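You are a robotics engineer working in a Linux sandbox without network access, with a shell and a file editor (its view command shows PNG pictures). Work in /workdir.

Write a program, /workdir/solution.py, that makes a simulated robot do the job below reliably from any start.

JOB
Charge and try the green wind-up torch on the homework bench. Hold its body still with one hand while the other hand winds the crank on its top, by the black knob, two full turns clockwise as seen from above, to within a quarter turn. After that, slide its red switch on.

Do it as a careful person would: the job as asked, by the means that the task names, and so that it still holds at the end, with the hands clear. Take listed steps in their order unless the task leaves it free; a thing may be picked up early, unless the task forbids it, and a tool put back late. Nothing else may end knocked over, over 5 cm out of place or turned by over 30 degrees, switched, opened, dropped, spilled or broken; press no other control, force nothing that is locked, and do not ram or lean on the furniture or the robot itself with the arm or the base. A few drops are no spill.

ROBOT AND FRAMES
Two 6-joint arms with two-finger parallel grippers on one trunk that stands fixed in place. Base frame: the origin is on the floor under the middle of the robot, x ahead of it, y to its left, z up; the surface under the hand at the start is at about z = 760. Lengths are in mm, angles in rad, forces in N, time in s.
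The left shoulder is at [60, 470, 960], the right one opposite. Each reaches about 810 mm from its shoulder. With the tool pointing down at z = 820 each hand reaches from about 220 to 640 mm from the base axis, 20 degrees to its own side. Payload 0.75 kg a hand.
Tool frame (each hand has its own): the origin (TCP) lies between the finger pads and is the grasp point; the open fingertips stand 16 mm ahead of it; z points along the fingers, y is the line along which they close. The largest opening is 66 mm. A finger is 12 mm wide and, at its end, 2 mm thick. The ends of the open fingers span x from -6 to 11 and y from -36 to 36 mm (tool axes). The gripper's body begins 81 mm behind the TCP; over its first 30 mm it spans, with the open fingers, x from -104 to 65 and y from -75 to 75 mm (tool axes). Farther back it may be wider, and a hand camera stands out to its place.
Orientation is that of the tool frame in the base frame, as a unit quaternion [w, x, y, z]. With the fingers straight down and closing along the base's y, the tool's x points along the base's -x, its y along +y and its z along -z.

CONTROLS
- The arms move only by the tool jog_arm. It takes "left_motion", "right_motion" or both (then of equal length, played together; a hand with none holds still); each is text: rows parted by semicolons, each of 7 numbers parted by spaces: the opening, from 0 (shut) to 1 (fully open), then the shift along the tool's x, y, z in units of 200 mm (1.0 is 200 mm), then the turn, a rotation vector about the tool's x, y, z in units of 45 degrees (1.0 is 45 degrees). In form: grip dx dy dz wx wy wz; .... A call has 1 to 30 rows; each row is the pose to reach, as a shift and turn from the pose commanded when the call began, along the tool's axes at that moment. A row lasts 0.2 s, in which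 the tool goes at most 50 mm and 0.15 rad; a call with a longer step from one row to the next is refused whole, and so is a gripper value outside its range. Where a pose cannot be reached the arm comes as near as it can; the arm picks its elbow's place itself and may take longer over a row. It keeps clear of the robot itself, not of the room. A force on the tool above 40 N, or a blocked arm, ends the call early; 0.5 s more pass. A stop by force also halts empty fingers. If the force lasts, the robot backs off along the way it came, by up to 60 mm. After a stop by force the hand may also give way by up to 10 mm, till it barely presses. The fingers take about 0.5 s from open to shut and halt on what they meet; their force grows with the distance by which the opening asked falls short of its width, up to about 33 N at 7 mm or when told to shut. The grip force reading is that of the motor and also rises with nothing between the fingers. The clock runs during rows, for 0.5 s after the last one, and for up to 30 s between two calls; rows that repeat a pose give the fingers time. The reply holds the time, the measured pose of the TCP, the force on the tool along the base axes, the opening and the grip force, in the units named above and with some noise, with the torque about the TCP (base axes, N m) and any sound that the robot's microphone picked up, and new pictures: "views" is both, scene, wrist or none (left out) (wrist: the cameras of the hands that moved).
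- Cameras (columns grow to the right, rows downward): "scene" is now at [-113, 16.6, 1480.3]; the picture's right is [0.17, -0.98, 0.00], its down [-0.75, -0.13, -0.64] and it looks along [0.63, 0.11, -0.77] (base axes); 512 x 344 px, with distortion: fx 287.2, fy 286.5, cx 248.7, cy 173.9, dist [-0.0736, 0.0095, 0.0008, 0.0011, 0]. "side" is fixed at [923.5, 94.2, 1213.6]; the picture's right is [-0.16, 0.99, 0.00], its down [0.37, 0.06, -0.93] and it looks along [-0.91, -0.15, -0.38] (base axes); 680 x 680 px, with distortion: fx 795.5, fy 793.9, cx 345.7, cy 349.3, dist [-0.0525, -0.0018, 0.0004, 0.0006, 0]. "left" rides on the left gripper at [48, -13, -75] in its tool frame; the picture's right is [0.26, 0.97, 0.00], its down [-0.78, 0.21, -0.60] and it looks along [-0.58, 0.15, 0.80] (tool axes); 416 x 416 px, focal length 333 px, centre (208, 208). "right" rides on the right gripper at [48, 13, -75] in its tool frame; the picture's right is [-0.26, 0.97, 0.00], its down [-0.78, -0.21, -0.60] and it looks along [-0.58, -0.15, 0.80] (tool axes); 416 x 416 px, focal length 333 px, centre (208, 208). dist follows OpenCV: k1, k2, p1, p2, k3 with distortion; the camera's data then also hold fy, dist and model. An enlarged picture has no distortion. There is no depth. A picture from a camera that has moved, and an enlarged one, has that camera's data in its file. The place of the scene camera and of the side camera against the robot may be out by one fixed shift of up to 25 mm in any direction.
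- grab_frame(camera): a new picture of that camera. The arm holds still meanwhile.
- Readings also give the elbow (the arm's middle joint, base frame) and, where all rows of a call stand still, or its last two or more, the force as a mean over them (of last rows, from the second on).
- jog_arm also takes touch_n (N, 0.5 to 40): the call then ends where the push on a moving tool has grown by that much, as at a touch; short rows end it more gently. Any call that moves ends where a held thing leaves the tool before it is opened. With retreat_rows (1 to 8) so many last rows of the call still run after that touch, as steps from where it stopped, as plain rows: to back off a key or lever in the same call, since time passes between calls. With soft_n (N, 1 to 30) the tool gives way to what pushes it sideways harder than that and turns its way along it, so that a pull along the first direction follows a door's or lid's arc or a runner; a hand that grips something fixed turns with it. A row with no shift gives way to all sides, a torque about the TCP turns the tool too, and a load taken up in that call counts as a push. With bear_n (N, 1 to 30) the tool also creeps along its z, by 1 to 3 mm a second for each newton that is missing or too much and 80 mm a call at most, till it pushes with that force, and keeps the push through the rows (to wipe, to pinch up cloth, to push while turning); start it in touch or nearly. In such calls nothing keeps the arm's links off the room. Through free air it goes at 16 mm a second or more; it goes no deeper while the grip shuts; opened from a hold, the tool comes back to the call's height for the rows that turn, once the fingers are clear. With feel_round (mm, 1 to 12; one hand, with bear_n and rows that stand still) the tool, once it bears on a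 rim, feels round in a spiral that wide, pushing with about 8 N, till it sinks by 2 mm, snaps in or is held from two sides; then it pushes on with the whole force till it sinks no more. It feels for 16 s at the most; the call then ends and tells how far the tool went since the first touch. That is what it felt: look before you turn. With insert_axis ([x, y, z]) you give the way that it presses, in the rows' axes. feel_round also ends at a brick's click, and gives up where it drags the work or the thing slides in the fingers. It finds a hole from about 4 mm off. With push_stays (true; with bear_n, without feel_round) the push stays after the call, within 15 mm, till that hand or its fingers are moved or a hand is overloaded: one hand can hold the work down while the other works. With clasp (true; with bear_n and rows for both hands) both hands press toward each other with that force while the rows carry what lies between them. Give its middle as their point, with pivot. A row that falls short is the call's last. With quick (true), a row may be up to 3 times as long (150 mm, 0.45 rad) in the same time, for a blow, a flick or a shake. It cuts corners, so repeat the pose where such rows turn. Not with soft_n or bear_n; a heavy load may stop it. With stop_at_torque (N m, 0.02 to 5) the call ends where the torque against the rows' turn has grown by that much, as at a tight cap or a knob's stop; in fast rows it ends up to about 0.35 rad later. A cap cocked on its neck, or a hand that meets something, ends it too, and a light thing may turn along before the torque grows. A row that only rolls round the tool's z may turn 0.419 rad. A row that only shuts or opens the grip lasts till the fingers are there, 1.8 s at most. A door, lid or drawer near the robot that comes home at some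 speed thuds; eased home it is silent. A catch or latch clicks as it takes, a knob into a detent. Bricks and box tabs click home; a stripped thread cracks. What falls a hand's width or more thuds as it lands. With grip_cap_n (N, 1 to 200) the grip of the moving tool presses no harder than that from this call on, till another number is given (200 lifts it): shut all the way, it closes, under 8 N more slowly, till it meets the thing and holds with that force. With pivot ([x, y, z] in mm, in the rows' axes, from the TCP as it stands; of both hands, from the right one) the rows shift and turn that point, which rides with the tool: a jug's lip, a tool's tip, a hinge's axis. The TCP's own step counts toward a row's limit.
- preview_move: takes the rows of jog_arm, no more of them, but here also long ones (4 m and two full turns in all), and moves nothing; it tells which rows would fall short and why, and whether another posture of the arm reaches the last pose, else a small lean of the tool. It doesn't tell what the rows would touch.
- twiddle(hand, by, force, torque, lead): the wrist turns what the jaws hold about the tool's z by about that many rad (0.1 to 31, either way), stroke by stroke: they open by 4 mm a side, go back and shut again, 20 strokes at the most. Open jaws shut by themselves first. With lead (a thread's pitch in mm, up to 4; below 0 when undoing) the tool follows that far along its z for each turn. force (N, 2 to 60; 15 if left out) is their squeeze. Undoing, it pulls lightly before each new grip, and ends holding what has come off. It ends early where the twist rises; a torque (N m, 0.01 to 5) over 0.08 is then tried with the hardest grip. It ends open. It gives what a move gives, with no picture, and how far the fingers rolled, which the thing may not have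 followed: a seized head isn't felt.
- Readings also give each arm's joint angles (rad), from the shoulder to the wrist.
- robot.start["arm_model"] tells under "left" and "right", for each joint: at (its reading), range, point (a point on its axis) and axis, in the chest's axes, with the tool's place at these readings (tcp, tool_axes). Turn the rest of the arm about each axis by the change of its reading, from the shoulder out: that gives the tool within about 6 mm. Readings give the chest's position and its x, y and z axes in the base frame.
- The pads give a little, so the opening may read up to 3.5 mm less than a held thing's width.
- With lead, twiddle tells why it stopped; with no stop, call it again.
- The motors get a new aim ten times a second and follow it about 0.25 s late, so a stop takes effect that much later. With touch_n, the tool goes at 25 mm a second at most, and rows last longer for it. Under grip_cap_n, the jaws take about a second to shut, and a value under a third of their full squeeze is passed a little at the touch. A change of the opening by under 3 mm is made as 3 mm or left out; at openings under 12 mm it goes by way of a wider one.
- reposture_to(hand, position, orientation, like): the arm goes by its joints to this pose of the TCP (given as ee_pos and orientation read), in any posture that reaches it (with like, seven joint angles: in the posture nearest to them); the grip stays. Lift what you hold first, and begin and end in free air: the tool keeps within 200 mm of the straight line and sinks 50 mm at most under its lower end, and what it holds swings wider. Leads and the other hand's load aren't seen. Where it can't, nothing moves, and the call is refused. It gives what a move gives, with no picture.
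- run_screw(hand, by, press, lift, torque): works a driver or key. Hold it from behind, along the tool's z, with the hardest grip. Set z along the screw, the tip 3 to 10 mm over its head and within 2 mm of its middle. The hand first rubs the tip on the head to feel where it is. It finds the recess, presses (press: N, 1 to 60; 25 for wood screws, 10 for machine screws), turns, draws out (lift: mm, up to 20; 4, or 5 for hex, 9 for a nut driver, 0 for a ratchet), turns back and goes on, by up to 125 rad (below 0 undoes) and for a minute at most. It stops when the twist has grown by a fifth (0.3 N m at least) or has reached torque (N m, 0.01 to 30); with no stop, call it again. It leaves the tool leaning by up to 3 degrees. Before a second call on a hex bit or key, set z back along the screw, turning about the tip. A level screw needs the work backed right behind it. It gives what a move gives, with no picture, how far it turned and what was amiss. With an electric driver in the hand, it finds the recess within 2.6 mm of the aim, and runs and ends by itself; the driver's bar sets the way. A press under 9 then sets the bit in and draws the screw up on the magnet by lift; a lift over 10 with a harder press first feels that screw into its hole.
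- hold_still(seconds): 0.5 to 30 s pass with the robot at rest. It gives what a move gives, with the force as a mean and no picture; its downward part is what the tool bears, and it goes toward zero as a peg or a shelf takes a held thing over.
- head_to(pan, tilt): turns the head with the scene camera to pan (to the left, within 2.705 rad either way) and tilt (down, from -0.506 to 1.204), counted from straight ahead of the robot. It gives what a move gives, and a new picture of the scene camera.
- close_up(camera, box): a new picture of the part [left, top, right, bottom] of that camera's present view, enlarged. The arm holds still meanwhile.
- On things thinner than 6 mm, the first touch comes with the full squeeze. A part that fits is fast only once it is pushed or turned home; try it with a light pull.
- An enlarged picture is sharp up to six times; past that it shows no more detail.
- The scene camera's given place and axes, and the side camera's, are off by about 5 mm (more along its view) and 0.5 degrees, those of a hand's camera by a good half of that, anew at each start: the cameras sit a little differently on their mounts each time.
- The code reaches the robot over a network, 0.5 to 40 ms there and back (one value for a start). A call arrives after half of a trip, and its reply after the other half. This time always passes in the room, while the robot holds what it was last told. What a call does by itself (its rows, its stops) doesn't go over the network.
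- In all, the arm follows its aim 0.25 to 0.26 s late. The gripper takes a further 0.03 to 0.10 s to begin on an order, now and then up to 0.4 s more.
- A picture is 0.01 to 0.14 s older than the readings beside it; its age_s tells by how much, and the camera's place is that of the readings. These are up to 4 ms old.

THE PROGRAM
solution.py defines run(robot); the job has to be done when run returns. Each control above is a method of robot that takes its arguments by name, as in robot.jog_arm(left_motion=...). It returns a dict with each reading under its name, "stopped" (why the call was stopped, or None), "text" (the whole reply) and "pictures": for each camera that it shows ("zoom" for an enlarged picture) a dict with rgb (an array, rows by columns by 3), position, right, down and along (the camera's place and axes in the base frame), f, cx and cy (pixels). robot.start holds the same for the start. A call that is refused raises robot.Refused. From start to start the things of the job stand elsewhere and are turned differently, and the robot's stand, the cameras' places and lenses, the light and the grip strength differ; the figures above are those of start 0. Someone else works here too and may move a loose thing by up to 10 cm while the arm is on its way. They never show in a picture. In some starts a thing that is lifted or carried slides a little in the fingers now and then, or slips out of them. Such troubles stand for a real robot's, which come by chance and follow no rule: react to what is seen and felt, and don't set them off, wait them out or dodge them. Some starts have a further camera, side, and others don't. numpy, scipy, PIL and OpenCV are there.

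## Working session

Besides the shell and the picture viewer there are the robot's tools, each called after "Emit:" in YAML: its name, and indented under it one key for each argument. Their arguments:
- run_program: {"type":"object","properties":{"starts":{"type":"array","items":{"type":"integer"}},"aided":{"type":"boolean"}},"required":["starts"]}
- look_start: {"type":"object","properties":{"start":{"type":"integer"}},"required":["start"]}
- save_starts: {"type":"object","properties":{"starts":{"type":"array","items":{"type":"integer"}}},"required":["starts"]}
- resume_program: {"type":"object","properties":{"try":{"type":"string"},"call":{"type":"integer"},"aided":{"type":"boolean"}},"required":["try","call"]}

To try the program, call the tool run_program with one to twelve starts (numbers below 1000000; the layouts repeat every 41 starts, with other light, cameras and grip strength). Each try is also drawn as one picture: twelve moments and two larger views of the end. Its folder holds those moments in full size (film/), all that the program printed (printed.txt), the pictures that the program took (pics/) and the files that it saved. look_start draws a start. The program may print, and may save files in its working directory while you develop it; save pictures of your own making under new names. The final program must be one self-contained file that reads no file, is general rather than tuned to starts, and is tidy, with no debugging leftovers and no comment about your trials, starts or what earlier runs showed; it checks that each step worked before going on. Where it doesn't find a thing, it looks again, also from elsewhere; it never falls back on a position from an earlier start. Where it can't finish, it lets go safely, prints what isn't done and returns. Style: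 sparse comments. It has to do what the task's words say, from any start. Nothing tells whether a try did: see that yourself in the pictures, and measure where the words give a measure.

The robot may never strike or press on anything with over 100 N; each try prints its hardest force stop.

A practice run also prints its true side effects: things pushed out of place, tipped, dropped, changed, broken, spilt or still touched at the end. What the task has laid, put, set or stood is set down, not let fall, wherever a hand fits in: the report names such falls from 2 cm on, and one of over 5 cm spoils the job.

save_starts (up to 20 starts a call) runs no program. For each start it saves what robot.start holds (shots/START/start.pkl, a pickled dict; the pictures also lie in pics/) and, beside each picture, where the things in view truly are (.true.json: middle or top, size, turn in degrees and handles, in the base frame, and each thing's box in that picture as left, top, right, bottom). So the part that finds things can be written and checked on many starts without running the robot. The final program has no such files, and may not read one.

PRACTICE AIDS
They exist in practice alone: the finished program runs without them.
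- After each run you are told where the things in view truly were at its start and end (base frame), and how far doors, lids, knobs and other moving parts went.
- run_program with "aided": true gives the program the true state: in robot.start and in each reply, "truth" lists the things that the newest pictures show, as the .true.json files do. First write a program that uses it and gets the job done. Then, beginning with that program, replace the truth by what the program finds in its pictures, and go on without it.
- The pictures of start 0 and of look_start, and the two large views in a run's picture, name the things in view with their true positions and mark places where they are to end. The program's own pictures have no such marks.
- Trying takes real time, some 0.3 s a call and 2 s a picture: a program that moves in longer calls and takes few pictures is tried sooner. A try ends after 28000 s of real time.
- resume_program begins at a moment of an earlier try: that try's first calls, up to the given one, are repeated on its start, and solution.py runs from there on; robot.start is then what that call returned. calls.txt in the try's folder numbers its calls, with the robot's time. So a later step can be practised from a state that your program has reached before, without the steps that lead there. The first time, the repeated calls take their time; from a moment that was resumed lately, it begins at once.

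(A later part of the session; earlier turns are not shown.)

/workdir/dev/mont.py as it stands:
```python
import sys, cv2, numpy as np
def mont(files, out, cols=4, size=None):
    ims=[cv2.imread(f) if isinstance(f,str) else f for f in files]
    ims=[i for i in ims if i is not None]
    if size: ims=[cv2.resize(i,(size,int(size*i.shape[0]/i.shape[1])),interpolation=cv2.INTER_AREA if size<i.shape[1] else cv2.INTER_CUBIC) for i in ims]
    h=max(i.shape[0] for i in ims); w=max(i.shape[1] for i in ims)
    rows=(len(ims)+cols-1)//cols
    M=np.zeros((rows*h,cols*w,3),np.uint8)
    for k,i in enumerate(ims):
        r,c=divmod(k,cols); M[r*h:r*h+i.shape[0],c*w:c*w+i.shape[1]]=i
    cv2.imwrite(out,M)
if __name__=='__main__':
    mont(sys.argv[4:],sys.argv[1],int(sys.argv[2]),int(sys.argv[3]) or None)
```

View /workdir/dev/m.png

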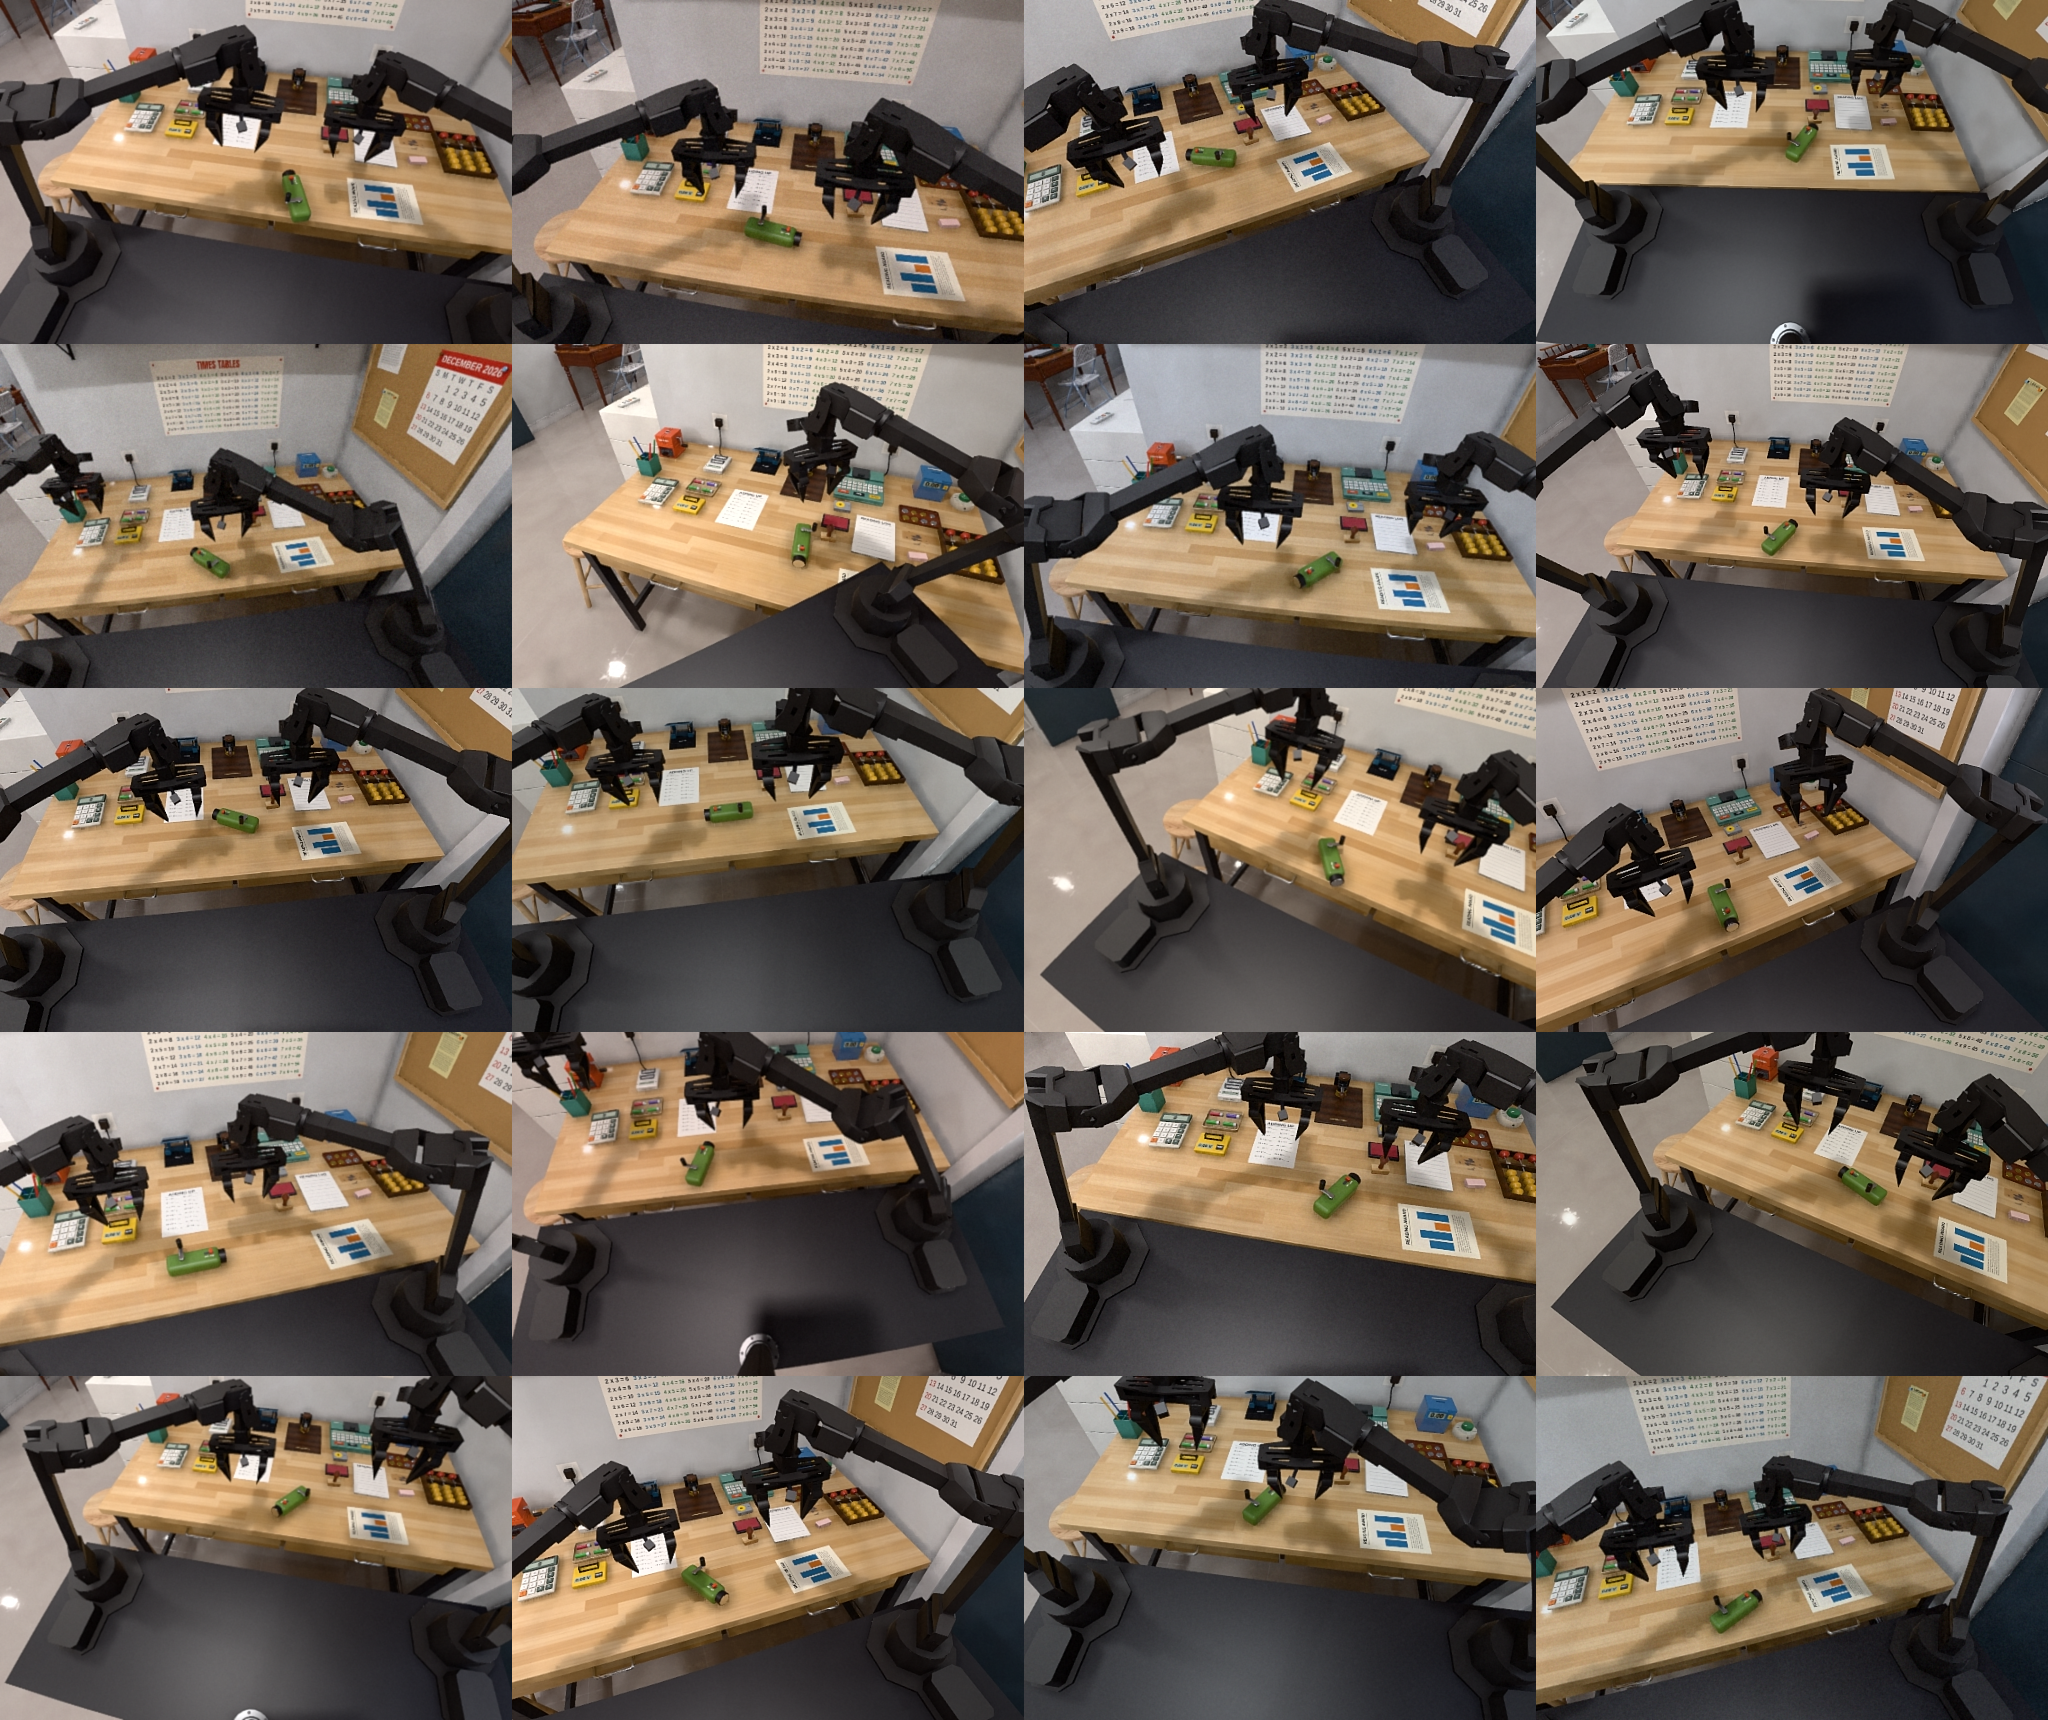

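Emit:
save_starts:
  starts: [20,21,22,23,24,25,26,27,28,29,30,31,32,33,34,35,36,37,38,39]

```text
shots/20: start.pkl, pics/000_scene.true.json, pics/000_right.true.json, pics/000_left.true.json, pics/000_side.true.json
shots/21: start.pkl, pics/000_scene.true.json, pics/000_right.true.json, pics/000_left.true.json, pics/000_side.true.json
shots/22: start.pkl, pics/000_scene.true.json, pics/000_right.true.json, pics/000_left.true.json, pics/000_side.true.json
shots/23: start.pkl, pics/000_scene.true.json, pics/000_right.true.json, pics/000_left.true.json, pics/000_side.true.json
shots/24: start.pkl, pics/000_scene.true.json, pics/000_right.true.json, pics/000_left.true.json, pics/000_side.true.json
shots/25: start.pkl, pics/000_scene.true.json, pics/000_right.true.json, pics/000_left.true.json, pics/000_side.true.json
shots/26: start.pkl, pics/000_scene.true.json, pics/000_right.true.json, pics/000_left.true.json, pics/000_side.true.json
shots/27: start.pkl, pics/000_scene.true.json, pics/000_right.true.json, pics/000_left.true.json, pics/000_side.true.json
shots/28: start.pkl, pics/000_scene.true.json, pics/000_right.true.json, pics/000_left.true.json, pics/000_side.true.json
shots/29: start.pkl, pics/000_scene.true.json, pics/000_right.true.json, pics/000_left.true.json, pics/000_side.true.json
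shots/30: start.pkl, pics/000_scene.true.json, pics/000_right.true.json, pics/000_left.true.json, pics/000_side.true.json
shots/31: start.pkl, pics/000_scene.true.json, pics/000_right.true.json, pics/000_left.true.json, pics/000_side.true.json
shots/32: start.pkl, pics/000_scene.true.json, pics/000_right.true.json, pics/000_left.true.json, pics/000_side.true.json
shots/33: start.pkl, pics/000_scene.true.json, pics/000_right.true.json, pics/000_left.true.json, pics/000_side.true.json
shots/34: start.pkl, pics/000_scene.true.json, pics/000_right.true.json, pics/000_left.true.json, pics/000_side.true.json
shots/35: start.pkl, pics/000_scene.true.json, pics/000_right.true.json, pics/000_left.true.json, pics/000_side.true.json
shots/36: start.pkl, pics/000_scene.true.json, pics/000_right.true.json, pics/000_left.true.json, pics/000_side.true.json
shots/37: start.pkl, pics/000_scene.true.json, pics/000_right.true.json, pics/000_left.true.json, pics/000_side.true.json
shots/38: start.pkl, pics/000_scene.true.json, pics/000_right.true.json, pics/000_left.true.json, pics/000_side.true.json
shots/39: start.pkl, pics/000_scene.true.json, pics/000_right.true.json, pics/000_left.true.json, pics/000_side.true.json
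```

Emit:
save_starts:
  starts: [40]

```text
shots/40: start.pkl, pics/000_scene.true.json, pics/000_right.true.json, pics/000_left.true.json, pics/000_side.true.json
```

```bash
cd /workdir; python3 dev/mont.py dev/m.png 4 0 $(for i in $(seq 20 40); do echo shots/$i/pics/000_scene.png; done)
python3 - <<'E'
import json,glob,pickle,numpy as np
for i in range(41):
    seen={}
    for f in glob.glob(f'/workdir/shots/{i}/pics/*.true.json'):
        d=json.load(open(f))
        for t in d['things']: seen[t['name']]=t
    s=pickle.load(open(f'/workdir/shots/{i}/start.pkl','rb'))
    t=seen['wind-up torch'];c=seen['torch crank'];w=seen['wind-up torch switch']
    a=np.radians(t['yaw']);R=np.array([[np.cos(a),np.sin(a)],[-np.sin(a),np.cos(a)]])
    L=lambda p:np.round(R@(np.array(p[:2])-t['centre'][:2]),1)
    print(i,t['centre'],t['yaw'],t['size'],'piv',L(c['pivot']),'knob',L(c['handles'][0]),'sw',L(w['centre']),'L',s['left_ee_pos'],'R',s['right_ee_pos'],'side' in s['pictures'])
E
```

```text
0 [385.0, -29.0, 782.0] -162.0 [167.0, 55.0, 45.0] piv [38.9 -0. ] knob [ 38.2 -34.5] sw [-43.3  -3.8] L [272.2, 101.2, 1075.4] R [331.2, -125.3, 1037.6] True
1 [436.0, 60.0, 782.0] 81.0 [167.0, 55.0, 45.0] piv [38.5  0. ] knob [ 37.9 -34.5] sw [-43.9  -3.9] L [315.4, 161.7, 1069.9] R [272.2, -98.6, 1085.3] True
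2 [525.0, -38.0, 782.0] -118.0 [167.0, 55.0, 45.0] piv [37.6 -0.4] knob [ 38.  -35.3] sw [-44.2  -4.2] L [265.8, 117.8, 1069.9] R [309.3, -172.5, 1092.4] True
3 [393.0, -39.0, 782.0] 149.0 [167.0, 55.0, 45.0] piv [38.1  0.7] knob [ 38.1 -34.3] sw [-44.1  -4.3] L [265.1, 118.7, 1081.3] R [369.1, -196.9, 1038.5] True
4 [426.0, 59.0, 782.0] -133.0 [167.0, 55.0, 45.0] piv [38.9 -0.7] knob [ 38.4 -35.3] sw [-44.   -4.1] L [426.4, 369.5, 1078.0] R [289.1, -20.8, 1065.2] True
5 [379.0, -461.0, 782.0] -39.0 [167.0, 55.0, 45.0] piv [38.4  0.2] knob [ 38.3 -34.6] sw [-43.9  -4.6] L [396.9, 470.1, 1108.2] R [264.2, -384.6, 1112.4] True
6 [454.0, -70.0, 782.0] -49.0 [167.0, 55.0, 45.0] piv [38.3 -0.2] knob [ 38.6 -34.9] sw [-43.7  -3.1] L [280.8, 72.7, 1085.2] R [363.1, -269.4, 1079.2] True
7 [405.0, 78.0, 782.0] 147.0 [167.0, 55.0, 45.0] piv [38.3 -0.2] knob [ 38.7 -35.7] sw [-43.6  -4.5] L [305.5, 286.5, 1148.6] R [286.0, -48.4, 1067.4] True
8 [537.0, -41.0, 782.0] -118.0 [167.0, 55.0, 45.0] piv [39.4  0.5] knob [ 38.9 -34.8] sw [-43.3  -3.8] L [340.3, 99.3, 1037.3] R [314.4, -163.1, 1074.8] True
9 [536.0, 18.0, 782.0] -88.0 [167.0, 55.0, 45.0] piv [38.  -0.3] knob [ 37.8 -35.3] sw [-44.2  -4.5] L [363.9, 206.1, 1038.0] R [263.8, -119.9, 1102.7] True
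10 [431.0, 159.0, 782.0] 34.0 [167.0, 55.0, 45.0] piv [38.8  0.3] knob [ 38.4 -34.3] sw [-43.3  -3.4] L [335.1, 249.7, 1113.2] R [347.9, -67.6, 1036.5] True
11 [427.0, -112.0, 782.0] 0.0 [167.0, 55.0, 45.0] piv [39.  0.] knob [ 39. -35.] sw [-43.  -4.] L [289.5, 13.0, 1036.9] R [280.4, -311.0, 1154.3] True
12 [350.0, 23.0, 782.0] 91.0 [167.0, 55.0, 45.0] piv [38.   0.3] knob [ 38.4 -34.7] sw [-44.1  -4.2] L [321.1, 149.5, 1038.2] R [331.8, -123.9, 1037.4] True
13 [372.0, 129.0, 782.0] 159.0 [167.0, 55.0, 45.0] piv [38.6 -0.2] knob [ 38.9 -34.3] sw [-43.5  -3.8] L [369.6, 342.8, 1125.1] R [290.0, 7.5, 1035.9] True
14 [383.0, -64.0, 782.0] 146.0 [167.0, 55.0, 45.0] piv [38.8 -0.3] knob [ 38.5 -35.6] sw [-43.2  -3.8] L [339.3, 102.1, 1037.0] R [318.3, -155.5, 1038.5] True
15 [490.0, 69.0, 782.0] -109.0 [167.0, 55.0, 45.0] piv [38.3 -0.6] knob [ 38.6 -35.4] sw [-43.   -4.2] L [300.7, 188.7, 1118.0] R [287.0, -42.5, 1064.5] True
16 [513.0, -25.0, 782.0] -39.0 [167.0, 55.0, 45.0] piv [38.4  0.2] knob [ 38.3 -34.6] sw [-43.7  -3.2] L [333.7, 119.0, 1037.3] R [292.0, -201.0, 1134.5] True
17 [455.0, -44.0, 782.0] 31.0 [167.0, 55.0, 45.0] piv [38.1 -0.7] knob [ 38.1 -35.7] sw [-43.4  -4.3] L [349.9, 56.3, 1035.7] R [283.6, -212.5, 1138.1] True
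18 [466.0, 100.0, 782.0] 150.0 [167.0, 55.0, 45.0] piv [38.1  0. ] knob [ 37.5 -34.9] sw [-44.1  -3.5] L [283.8, 211.5, 1142.7] R [289.7, -9.7, 1036.1] True
19 [362.0, -27.0, 782.0] 117.0 [167.0, 55.0, 45.0] piv [39.4  0.1] knob [ 39.5 -34.7] sw [-42.5  -4.1] L [273.6, 97.1, 1092.0] R [321.9, -147.8, 1038.5] True
20 [425.0, -83.0, 782.0] -68.0 [167.0, 55.0, 45.0] piv [38.6 -0.5] knob [ 38.7 -35. ] sw [-43.7  -3.9] L [347.9, 66.5, 1036.5] R [341.0, -242.6, 1063.7] True
21 [454.0, 9.0, 782.0] -47.0 [167.0, 55.0, 45.0] piv [38.9  0.7] knob [ 38.7 -34.7] sw [-43.7  -4.4] L [322.8, 145.9, 1038.0] R [364.5, -205.1, 1038.6] True
22 [453.0, 130.0, 782.0] -124.0 [167.0, 55.0, 45.0] piv [38.8 -0.3] knob [ 39.3 -35. ] sw [-42.7  -4.7] L [324.6, 264.3, 1118.5] R [289.6, -17.2, 1036.8] True
23 [508.0, -29.0, 782.0] -101.0 [167.0, 55.0, 45.0] piv [38.8 -0.6] knob [ 38.4 -35.3] sw [-44.   -4.5] L [275.7, 91.4, 1085.7] R [324.5, -141.4, 1064.0] True
24 [337.0, 132.0, 782.0] 55.0 [167.0, 55.0, 45.0] piv [38.8  0.3] knob [ 39.1 -34.9] sw [-43.2  -4.6] L [320.0, 269.7, 1094.4] R [288.1, -34.3, 1037.2] True
25 [454.0, 41.0, 782.0] -46.0 [167.0, 55.0, 45.0] piv [38.9 -0. ] knob [ 38.8 -34.7] sw [-43.8  -3.6] L [370.3, 195.1, 1038.0] R [335.7, -112.8, 1037.2] True
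26 [390.0, 18.0, 782.0] -113.0 [167.0, 55.0, 45.0] piv [39.   0.3] knob [ 38.6 -34.7] sw [-43.2  -3.1] L [305.4, 180.3, 1083.1] R [281.2, -71.7, 1070.8] True
27 [499.0, 227.0, 782.0] -59.0 [167.0, 55.0, 45.0] piv [38.1 -0.7] knob [ 38.1 -35.7] sw [-44.2  -3.7] L [294.1, 385.3, 1098.6] R [289.8, -12.6, 1036.7] True
28 [431.0, 80.0, 782.0] -89.0 [167.0, 55.0, 45.0] piv [38.  -0.7] knob [ 37.4 -35.7] sw [-44.1  -4.2] L [320.5, 269.2, 1121.6] R [351.1, -46.5, 1036.3] True
29 [488.0, 254.0, 782.0] -32.0 [167.0, 55.0, 45.0] piv [37.7 -0. ] knob [ 38.4 -35. ] sw [-43.7  -3.7] L [320.5, 365.1, 1147.9] R [289.7, 1.8, 1035.6] True
30 [388.0, -7.0, 782.0] -135.0 [167.0, 55.0, 45.0] piv [38.2 -0. ] knob [ 38.9 -34.6] sw [-43.8  -4.2] L [320.1, 152.0, 1038.1] R [331.9, -123.8, 1037.6] True
31 [525.0, -27.0, 782.0] -15.0 [167.0, 55.0, 45.0] piv [38.3 -0.1] knob [ 38.4 -35.3] sw [-43.6  -3.4] L [348.0, 68.0, 1037.0] R [418.8, -272.4, 1038.4] True
32 [443.0, -64.0, 782.0] -64.0 [167.0, 55.0, 45.0] piv [38.9 -0.1] knob [ 38.8 -34.5] sw [-43.3  -4.5] L [287.3, 41.5, 1093.8] R [275.3, -223.4, 1150.5] True
33 [437.0, -50.0, 782.0] -147.0 [167.0, 55.0, 45.0] piv [38.8  1. ] knob [ 38.4 -34.5] sw [-43.2  -4.1] L [314.1, 164.1, 1063.7] R [271.8, -101.4, 1083.9] True
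34 [387.0, 89.0, 782.0] -28.0 [167.0, 55.0, 45.0] piv [37.6 -0.4] knob [ 38.  -35.3] sw [-44.2  -4.2] L [312.4, 168.2, 1097.3] R [277.0, -85.0, 1062.1] True
35 [429.0, -107.0, 782.0] 176.0 [167.0, 55.0, 45.0] piv [38.1 -0.3] knob [ 37.6 -35.5] sw [-43.8  -4.1] L [276.9, 85.7, 1072.2] R [313.9, -164.5, 1075.2] True
36 [437.0, 112.0, 782.0] -9.0 [167.0, 55.0, 45.0] piv [38.5  0. ] knob [ 37.9 -34.5] sw [-43.9  -3.9] L [308.5, 173.7, 1114.0] R [337.8, -105.9, 1036.7] True
37 [392.0, 22.0, 782.0] 60.0 [167.0, 55.0, 45.0] piv [38.1  0. ] knob [ 37.5 -34.9] sw [-44.1  -3.5] L [272.4, 101.5, 1094.0] R [365.6, -203.1, 1038.5] True
38 [406.0, -10.0, 782.0] -87.0 [167.0, 55.0, 45.0] piv [38.1  0. ] knob [ 38.2 -35. ] sw [-44.3  -4.7] L [324.5, 141.7, 1038.8] R [267.8, -112.0, 1095.8] True
39 [523.0, -66.0, 782.0] -177.0 [167.0, 55.0, 45.0] piv [38.1  0. ] knob [ 38.2 -35. ] sw [-44.3  -4.7] L [332.0, 123.3, 1038.0] R [261.1, -126.7, 1084.8] True
40 [416.0, -43.0, 782.0] 94.0 [167.0, 55.0, 45.0] piv [38.1  0.3] knob [ 37.7 -34.7] sw [-44.4  -3.9] L [344.2, 84.0, 1037.1] R [300.0, -188.4, 1084.8] True
```

View /workdir/dev/m.png

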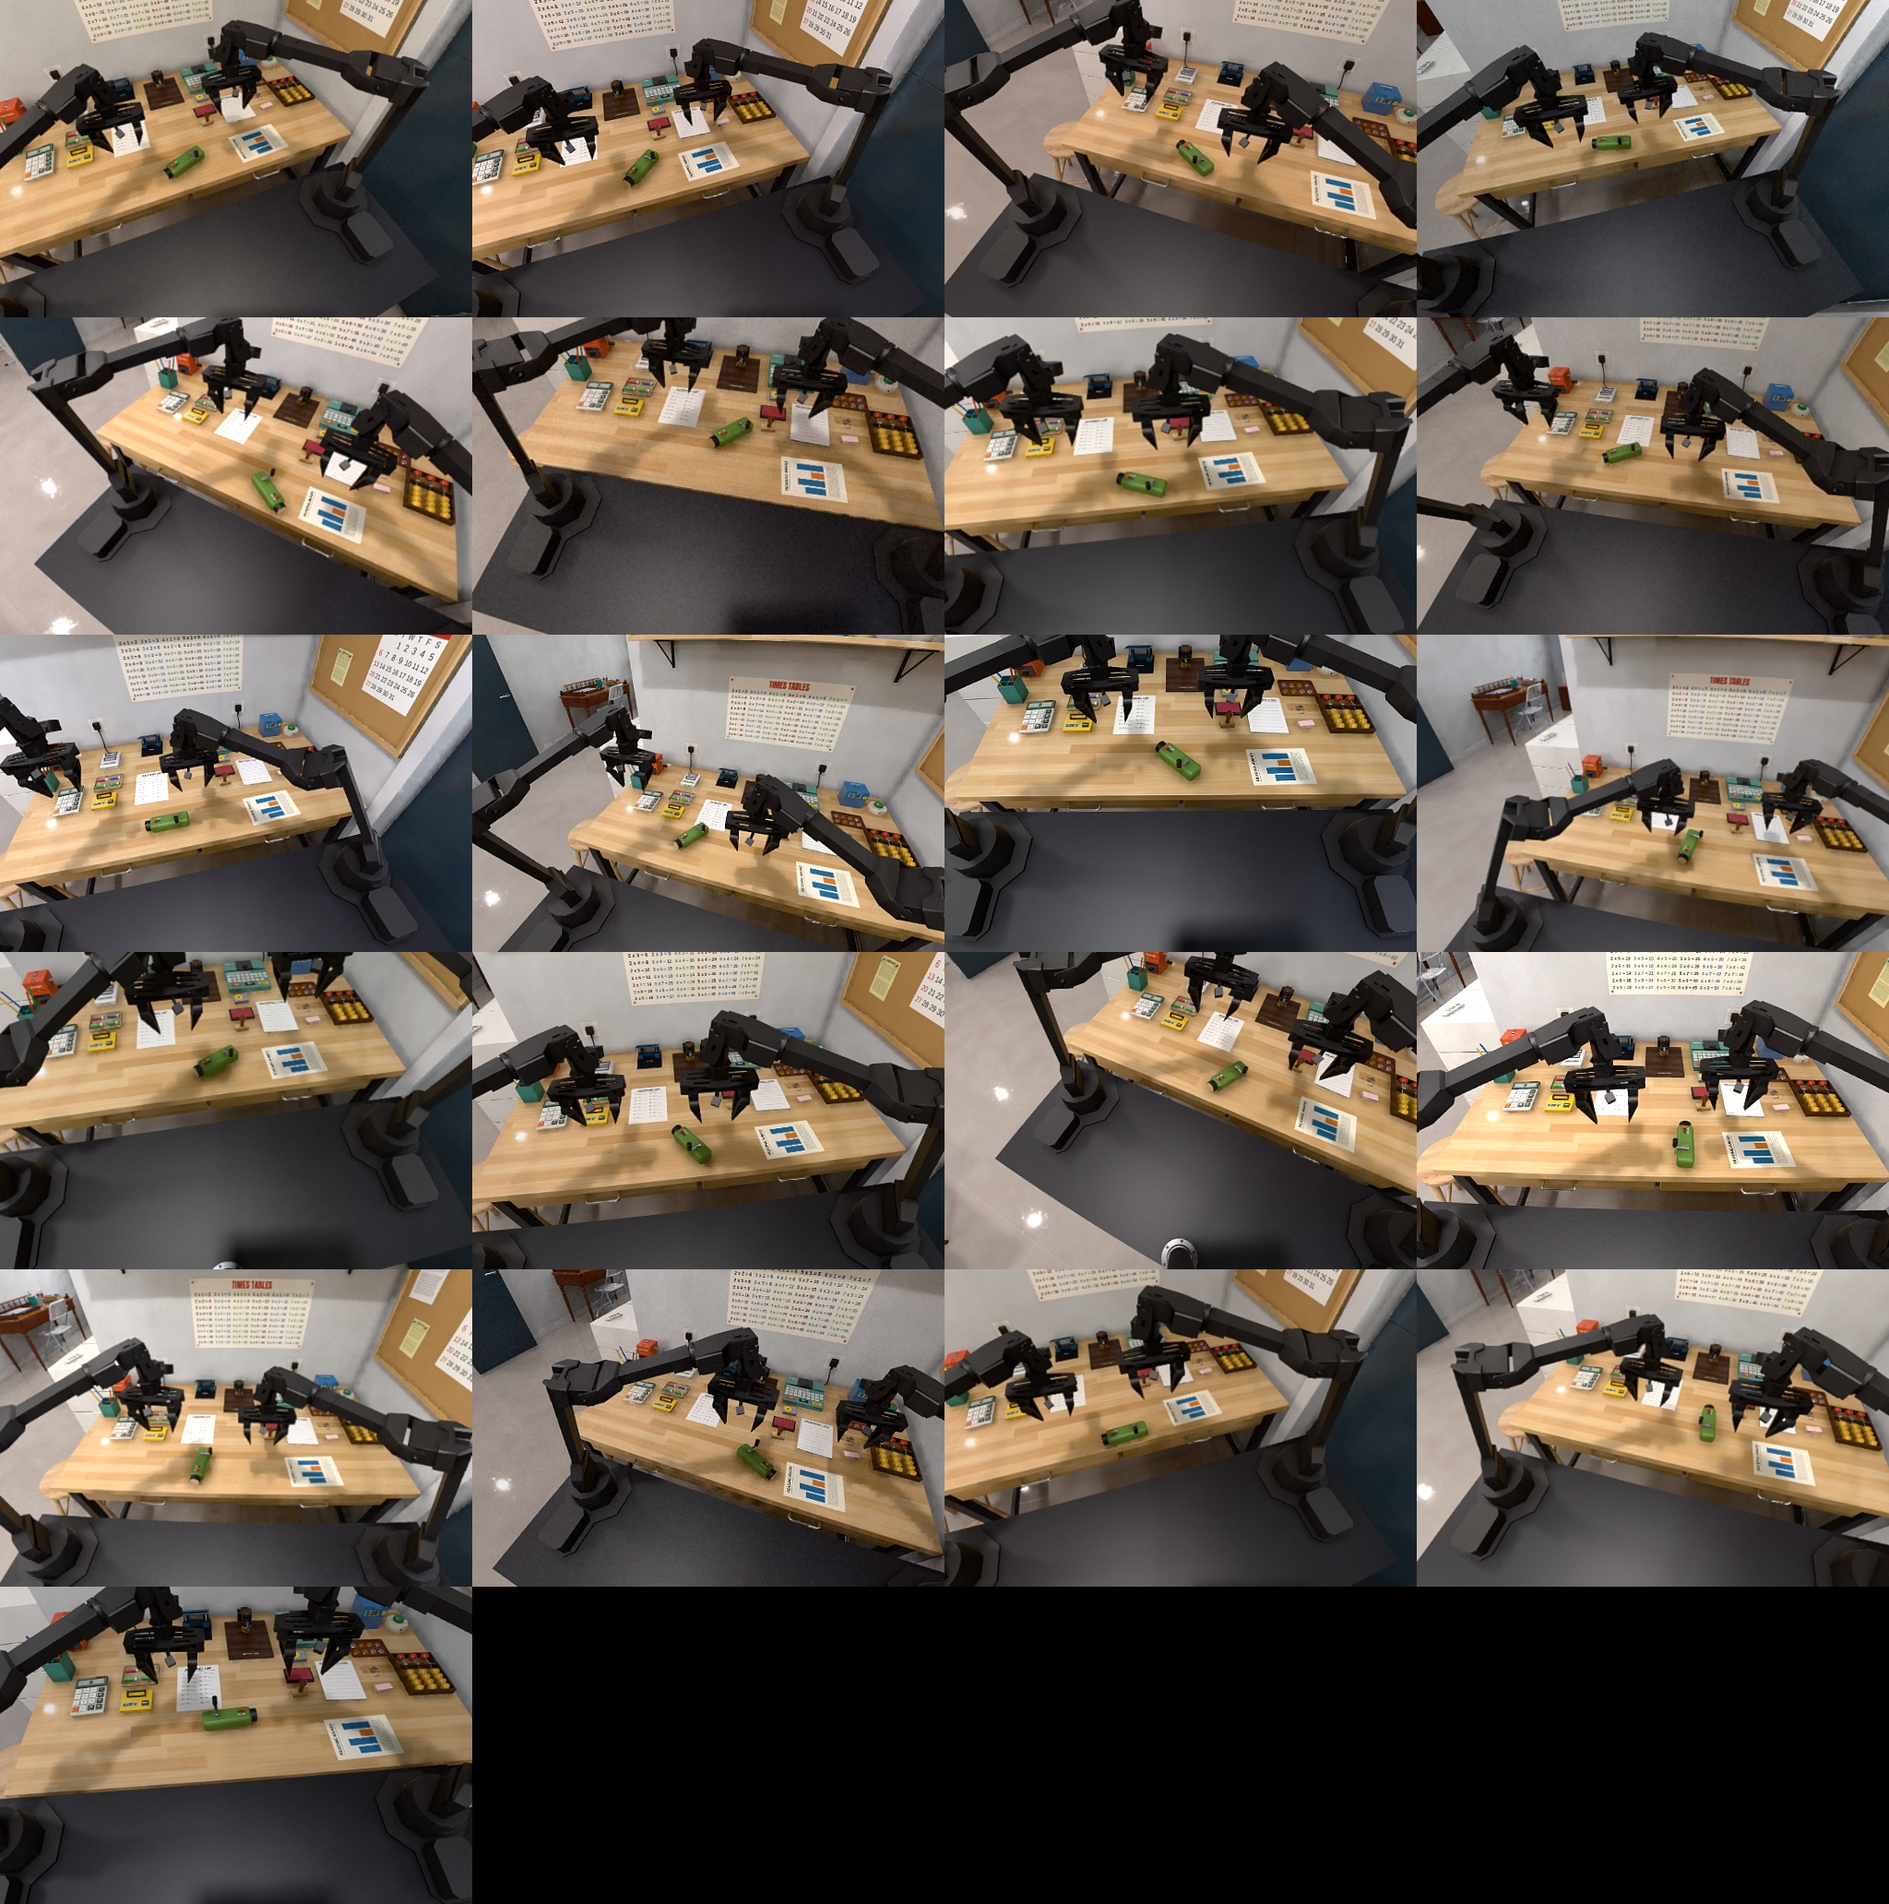

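```bash
cd /workdir; cat > dev/base.py <<'E'
import numpy as np, cv2, pickle, time
from scipy.spatial.transform import Rotation as Rot
np.set_printoptions(precision=2, suppress=True, linewidth=200)
def qmat(q): return Rot.from_quat([q[1],q[2],q[3],q[0]]).as_matrix()
def Rz(a): return Rot.from_euler('z',a).as_matrix()
def Ry(a): return Rot.from_euler('y',a).as_matrix()
def Rx(a): return Rot.from_euler('x',a).as_matrix()
DOWN=np.diag([-1.,1,-1])
class Rig:
    def __init__(s,robot):
        s.robot=robot; s.last=robot.start; s.cmd={}; s.grip={}
        for h in('left','right'):
            s.cmd[h]=s.pose(h); s.grip[h]=1.
    def pose(s,h): return np.array(s.last[h+'_ee_pos'],float),qmat(s.last[h+'_orientation'])
    def rows(s,h,path,grip):
        p0,R0=s.cmd[h]
        return ';'.join(' '.join('%.5f'%v for v in [grip,*(R0.T@(p-p0)/200),*(Rot.from_matrix(R0.T@R).as_rotvec()/(np.pi/4))]) for p,R in path)
    def line(s,h,p,R,step=30,turn=.12,n=None):
        p0,R0=s.cmd[h]; w=Rot.from_matrix(R0.T@R).as_rotvec()
        n=n or max(1,int(np.ceil(max(np.linalg.norm(p-p0)/step,np.linalg.norm(w)/turn))))
        return [(p0+(p-p0)*k/n,R0@Rot.from_rotvec(w*k/n).as_matrix()) for k in range(1,n+1)]
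    def follow(s,h,path,grip=None,**kw):
        if grip is not None: s.grip[h]=grip
        for i in range(0,len(path),30):
            part=path[i:i+30]
            s.last=s.robot.jog_arm(**{h+'_motion':s.rows(h,part,s.grip[h])},**kw)
            s.cmd[h]=part[-1]
            if s.last['stopped']:
                print('STOP',s.last['text']); s.cmd[h]=s.pose(h); break
        return s.last
    def move(s,h,p,R,grip=None,step=30,**kw):
        return s.follow(h,s.line(h,np.array(p,float),R,step),grip,**kw)
    def err(s,h):
        p,R=s.pose(h); p0,R0=s.cmd[h]
        return p-p0, np.degrees(Rot.from_matrix(R@R0.T).as_rotvec())
def truth(r):
    t=r['truth']
    if isinstance(t,dict): t=t.get('things',t)
    return {x['name']:x for x in t}
E
cat > dev/e1.py <<'E'
def run(robot):
    g=Rig(robot); print(type(robot.start['truth']), str(robot.start['truth'])[:600])
    print([a for a in dir(robot) if not a.startswith('_')])
    T=truth(robot.start); t=T['wind-up torch']; c=np.array(t['centre']); yaw=np.radians(t['yaw'])
    log=[]
    def snap(h):
        r=robot.grab_frame(camera=h); log.append({k:v for k,v in r.items()}); 
        print('snap',len(log)-1,h,g.pose(h)[0],g.err(h))
    g.move('left',[300,330,1080],DOWN); print(g.last['text']); print(g.last.keys())
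    r=robot.close_up(camera='side',box=[220,470,420,670]); log.append(r); print(r['text'])
    r=robot.close_up(camera='scene',box=[255,155,340,240]); log.append(r)
    for a in (0,45,90,135):
        R=Rz(np.radians(a))@DOWN@Ry(np.radians(30))
        cam=R@np.array([48,13,-75]); al=R@np.array([-.58,-.15,.8])
        p=c+np.array([0,0,22])-al*240-cam
        g.move('right',p,R); snap('right')
    for a in (90,45):
        R=Rz(np.radians(a))@DOWN@Ry(np.radians(-25))
        cam=R@np.array([48,13,-75]); al=R@np.array([-.58,-.15,.8])
        p=c+np.array([0,0,22])-al*260-cam
        print(robot.preview_move(right_motion=g.rows('right',[(p,R)],1))['text'])
        g.move('right',p,R); snap('right')
    print(g.last['text'])
    print(robot.preview_move(right_motion=g.rows('right',[(p+[500,0,0],R)],1)))
    pickle.dump(log,open('log.pkl','wb'))
E
cat dev/base.py dev/e1.py > solution.py
```

```text
(no output)
```

Emit:
run_program:
  starts: [0]
  aided: true

```text
start 0: the program ran to its end; ended at 10 s after 18 calls; force stops 0; side effects: none; picture: runs/005_start0/film.png
truly, at the start (base frame, mm): wind-up torch middle [385.0, -29.0, 782.0], turned -162.0 degrees; torch crank middle [341.0, -19.0, 823.0], turned to -0.0 degrees (shut 0.0, open 360.0); wind-up torch switch middle [425.0, -12.0, 811.0], slid to 0.0 (shut 0.0, open 14.0); reading award middle [430.0, -300.0, 760.0], its own corners [[360.0, -408.0, 760.0], [508.0, -402.0, 760.0], [500.0, -192.0, 760.0], [352.0, -198.0, 760.0]], 100% lying open; rubber stamp middle [615.0, -140.0, 794.0], turned -85.0 degrees
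truly, at the end (base frame, mm): wind-up torch middle [385.0, -29.0, 782.0], turned -162.0 degrees; torch crank middle [341.0, -19.0, 823.0], turned to -0.0 degrees (shut 0.0, open 360.0); wind-up torch switch middle [425.0, -12.0, 811.0], slid to 0.0 (shut 0.0, open 14.0); rubber stamp middle [615.0, -140.0, 794.0], turned -85.0 degrees; reading award middle [430.0, -300.0, 760.0], its own corners [[360.0, -408.0, 760.0], [508.0, -402.0, 760.0], [500.0, -192.0, 760.0], [352.0, -198.0, 760.0]], 100% lying open; battery tester key middle [605.0, 373.0, 779.0], slid to -0.0 (shut 0.0, open 2.0); sums worksheet middle [680.0, 200.0, 760.0], its own corners [[575.0, 274.0, 760.0], [575.0, 126.0, 760.0], [785.0, 126.0, 760.0], [785.0, 274.0, 760.0]], 100% lying open
truly, parts that move: torch crank turns from 0 (shut) to 360 (open) degrees: -0 at the start, -0 to -0 on the way, -0 at the end; wind-up torch switch slides from 0 (shut) to 14 (open) mm: 0 at the start, 0 to 0 on the way, 0 at the end; battery tester key slides from 0 (shut) to 2 (open) mm: -0 at the start, -0 to -0 on the way, -0 at the end; bench right drawer slides from 0 (shut) to 328 (open) mm: 0 at the start, 0 to 0 on the way, 0 at the end
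2, 1.0, -0.001]
left_contact_force: [6.6, -4.4, 1.7]
left_wrist_torque: [0.02, -0.16, 0.09]
left_finger_gap: 66.0
left_grasp_force: 0.0
left_joint angles: [0.524, -0.264, 0.0, 1.787, 0.005, 1.625, 0.527]
left_elbow: [42.0, 480.1, 1264.9]
right_ee_pos: [294.6, 52.4, 897.5]
right_orientation: [0.264, 0.358, 0.894, -0.048]
right_contact_force: [-2.7, -8.4, 1.8]
right_wrist_torque: [0.38, -0.12, 0.23]
right_finger_gap: 66.0
right_grasp_force: 0.0
right_joint angles: [1.321, 1.157, 0.0, 0.272, -0.538, 1.852, 1.967]
right_elbow: [133.9, -180.8, 1026.1]
right hand out of reach, approached as far as the arm can: row 2 (row 2: joint 2 at its end (1 is at the shoulder); short by 15.0 mm and 0.105 rad)
right joints allow a turn about the tool's z of: [1.047, -4.887]
chest position: [-0.1, -0.2, 960.0]
chest axes: [[1.0, 0.0, 0.0], [0.0, 1.0, 0.0], [0.0, 0.0, 1.0]]
head pan, tilt: [0.175, 0.873]
{'stopped': None, 'text': 'every row is in reach', 'every row is in reach': '', 'truth': [{'name': 'wind-up torch', 'centre': [385.0, -29.0, 782.0], 'size': [167.0, 55.0, 45.0], 'yaw': -162.0, 'tilt': 0, 'foot_top_z': [760.0, 805.0]}, {'name': 'torch crank', 'centre': [341.0, -19.0, 823.0], 'handles': [[338.0, -8.0, 834.0]], 'moves': 'turns', 'axis': [0.0, 0.0, -1.0], 'pivot': [348.0, -41.0, 805.0], 'now': -0.0, 'shut_open': [0.0, 360.0]}, {'name': 'wind-up torch switch', 'centre': [425.0, -12.0, 811.0], 'handles': [[425.0, -12.0, 812.0]], 'moves': 'slides', 'axis': [-0.95, -0.31, 0.0], 'now': 0.0, 'shut_open': [0.0, 14.0]}, {'name': 'rubber stamp', 'centre': [615.0, -140.0, 794.0], 'size': [54.0, 28.0, 68.0], 'yaw': -85.0, 'tilt': 0, 'foot_top_z': [760.0, 828.0]}, {'name': 'reading award', 'centre': [430.0, -300.0, 760.0], 'corners': [[508.0, -402.0, 760.0], [500.0, -192.0, 760.0], [352.0,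 -198.0, 760.0], [360.0, -408.0, 760.0]], 'top_z': 760.0, 'own_corners': [[360.0, -408.0, 760.0], [508.0, -402.0, 760.0], [500.0, -192.0, 760.0], [352.0, -198.0, 760.0]], 'lies_open': 1.0}, {'name': 'battery tester key', 'centre': [605.0, 373.0, 779.0], 'handles': [[605.0, 373.0, 782.0]], 'moves': 'slides', 'axis': [0.0, 0.0, -1.0], 'now': -0.0, 'shut_open': [0.0, 2.0]}, {'name': 'sums worksheet', 'centre': [680.0, 200.0, 760.0], 'corners': [[785.0, 126.0, 760.0], [785.0, 274.0, 760.0], [575.0, 274.0, 760.0], [575.0, 126.0, 760.0]], 'top_z': 760.0, 'own_corners': [[575.0, 274.0, 760.0], [575.0, 126.0, 760.0], [785.0, 126.0, 760.0], [785.0, 274.0, 760.0]], 'lies_open': 1.0}], 'pictures': {}}
```

```bash
cd /workdir/runs/005_start0; ls . pics film; cat calls.txt | cut -c1-200; cat printed.txt | cut -c1-400 | head -70; python3 ../../dev/mont.py ../../dev/m.png 4 500 pics/*zoom*.png $(ls pics/*right.png | tail -n 6)
```

```text
.:
calls.txt
film
film.png
log.pkl
pics
printed.txt
solution.py

film:
00_0s.png
01_0s.png
02_0s.png
03_5s.png
04_5s.png
05_5s.png
06_5s.png
07_5s.png
08_5s.png
09_10s.png
10_10s.png
11_10s.png

pics:
000_left.json
000_left.png
000_right.json
000_right.png
000_scene.json
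000_scene.png
000_side.json
000_side.png
002_zoom.json
002_zoom.png
003_zoom.json
003_zoom.png
005_right.json
005_right.png
007_right.json
007_right.png
010_right.json
010_right.png
012_right.json
012_right.png
015_right.json
015_right.png
018_right.json
018_right.png
1 2.2 s jog_arm
2 2.2 s close_up
3 2.2 s close_up
4 3.9 s jog_arm
5 3.9 s grab_frame
6 4.7 s jog_arm
7 4.7 s grab_frame
8 5.4 s jog_arm
9 5.5 s grab_frame
10 6.2 s jog_arm
11 6.2 s grab_frame
12 6.3 s preview_move
13 9.0 s jog_arm
14 9.0 s grab_frame
15 9.1 s preview_move
16 10.0 s jog_arm
17 10.0 s grab_frame
18 10.0 s preview_move
<class 'list'> [{'name': 'wind-up torch', 'centre': [385.0, -29.0, 782.0], 'size': [167.0, 55.0, 45.0], 'yaw': -162.0, 'tilt': 0, 'foot_top_z': [760.0, 805.0]}, {'name': 'torch crank', 'centre': [341.0, -19.0, 823.0], 'handles': [[338.0, -8.0, 834.0]], 'moves': 'turns', 'axis': [0.0, 0.0, -1.0], 'pivot': [348.0, -41.0, 805.0], 'now': -0.0, 'shut_open': [0.0, 360.0]}, {'name': 'wind-up torch switch
['Refused', 'start']
t: 2.2
left_ee_pos: [300.1, 328.3, 1079.9]
left_orientation: [-0.003, -0.001, 1.0, -0.001]
left_contact_force: [9.9, -7.1, 5.2]
left_wrist_torque: [-0.09, -0.31, 0.03]
left_finger_gap: 66.0
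left_grasp_force: 0.1
left_joint angles: [0.529, -0.26, 0.0, 1.784, 0.005, 1.625, 0.531]
left_elbow: [42.8, 479.9, 1265.1]
right_ee_pos: [331.2, -125.4, 1037.5]
right_orientation: [-0.003, -0.001, 1.0, -0.004]
right_contact_force: [1.9, 3.5, 2.2]
right_wrist_torque: [-0.24, 0.13, -0.04]
right_finger_gap: 66.0
right_grasp_force: 0.1
right_joint angles: [0.904, 0.283, 0.0, 1.269, 0.0, 1.602, 0.902]
right_elbow: [146.9, -359.0, 1231.0]
left joints allow a turn about the tool's z of: [3.491, -2.443]
chest position: [-0.1, -0.2, 960.0]
chest axes: [[1.0, 0.0, 0.0], [0.0, 1.0, 0.0], [0.0, 0.0, 1.0]]
head pan, tilt: [0.175, 0.873]
dict_keys(['stopped', 'text', 't', 'left_ee_pos', 'left_orientation', 'left_contact_force', 'left_wrist_torque', 'left_finger_gap', 'left_grasp_force', 'left_joint angles', 'left_elbow', 'right_ee_pos', 'right_orientation', 'right_contact_force', 'right_wrist_torque', 'right_finger_gap', 'right_grasp_force', 'right_joint angles', 'right_elbow', "left joints allow a turn about the tool's z of", 'ch
3.34 times; it has an f, cx and cy of its own
snap 2 right [356.4 -35.7 976.3] (array([ -8.12, -29.7 ,  25.38]), array([ 0.17, -8.32,  0.19]))
snap 3 right [355.1 -39.8 974.5] (array([  0.85, -12.58,  23.58]), array([  2.86,  -7.38, -42.03]))
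snap 4 right [353.  -42.9 972.4] (array([-9.  ,  6.58, 21.48]), array([  5.47,  -6.26, -83.78]))
snap 5 right [352.5 -45.9 956.3] (array([-30.72,  13.85,   5.38]), array([   6.7,   -5. , -125.1]))
every row is in reach
snap 6 right [278.4  43.4 892. ] (array([-80.6 , 221.78,  10.91]), array([   8.22,   -4.27, -125.  ]))
right hand would fall short: row 1 (row 1: joint 2 at its end (1 is at the shoulder); short by 97.0 mm and 0.663 rad; no clear posture reaches the last pose from here)
snap 7 right [294.6  52.4 897.5] (array([ 33.61, 168.64,  16.41]), array([  6.69,  -6.03, -87.15]))
t: 10.0
left_ee_pos: [299.7, 330.1, 1079.4]
left_orientation: [-0.004, -0.002, 1.0, -0.001]
left_contact_force: [6.6, -4.4, 1.7]
left_wrist_torque: [0.02, -0.16, 0.09]
left_finger_gap: 66.0
left_grasp_force: 0.0
left_joint angles: [0.524, -0.264, 0.0, 1.787, 0.005, 1.625, 0.527]
left_elbow: [42.0, 480.1, 1264.9]
right_ee_pos: [294.6, 52.4, 897.5]
right_orientation: [0.264, 0.358, 0.894, -0.048]
right_contact_force: [-2.7, -8.4, 1.8]
right_wrist_torque: [0.38, -0.12, 0.23]
right_finger_gap: 66.0
right_grasp_force: 0.0
right_joint angles: [1.321, 1.157, 0.0, 0.272, -0.538, 1.852, 1.967]
right_elbow: [133.9, -180.8, 1026.1]
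right hand out of reach, approached as far as the arm can: row 2 (row 2: joint 2 at its end (1 is at the shoulder); short by 15.0 mm and 0.105 rad)
right joints allow a turn about the tool's z of: [1.047, -4.887]
chest position: [-0.1, -0.2, 960.0]
chest axes: [[1.0, 0.0, 0.0], [0.0, 1.0, 0.0], [0.0, 0.0, 1.0]]
head pan, tilt: [0.175, 0.873]
{'stopped': None, 'text': 'every row is in reach', 'every row is in reach': '', 'truth': [{'name': 'wind-up torch', 'centre': [385.0, -29.0, 782.0], 'size': [167.0, 55.0, 45.0], 'yaw': -162.0, 'tilt': 0, 'foot_top_z': [760.0, 805.0]}, {'name': 'torch crank', 'centre': [341.0, -19.0, 823.0], 'handles': [[338.0, -8.0, 834.0]], 'moves': 'turns', 'axis': [0.0, 0.0, -1.0], 'pivot': [348.0, -41.0, 805.0
```

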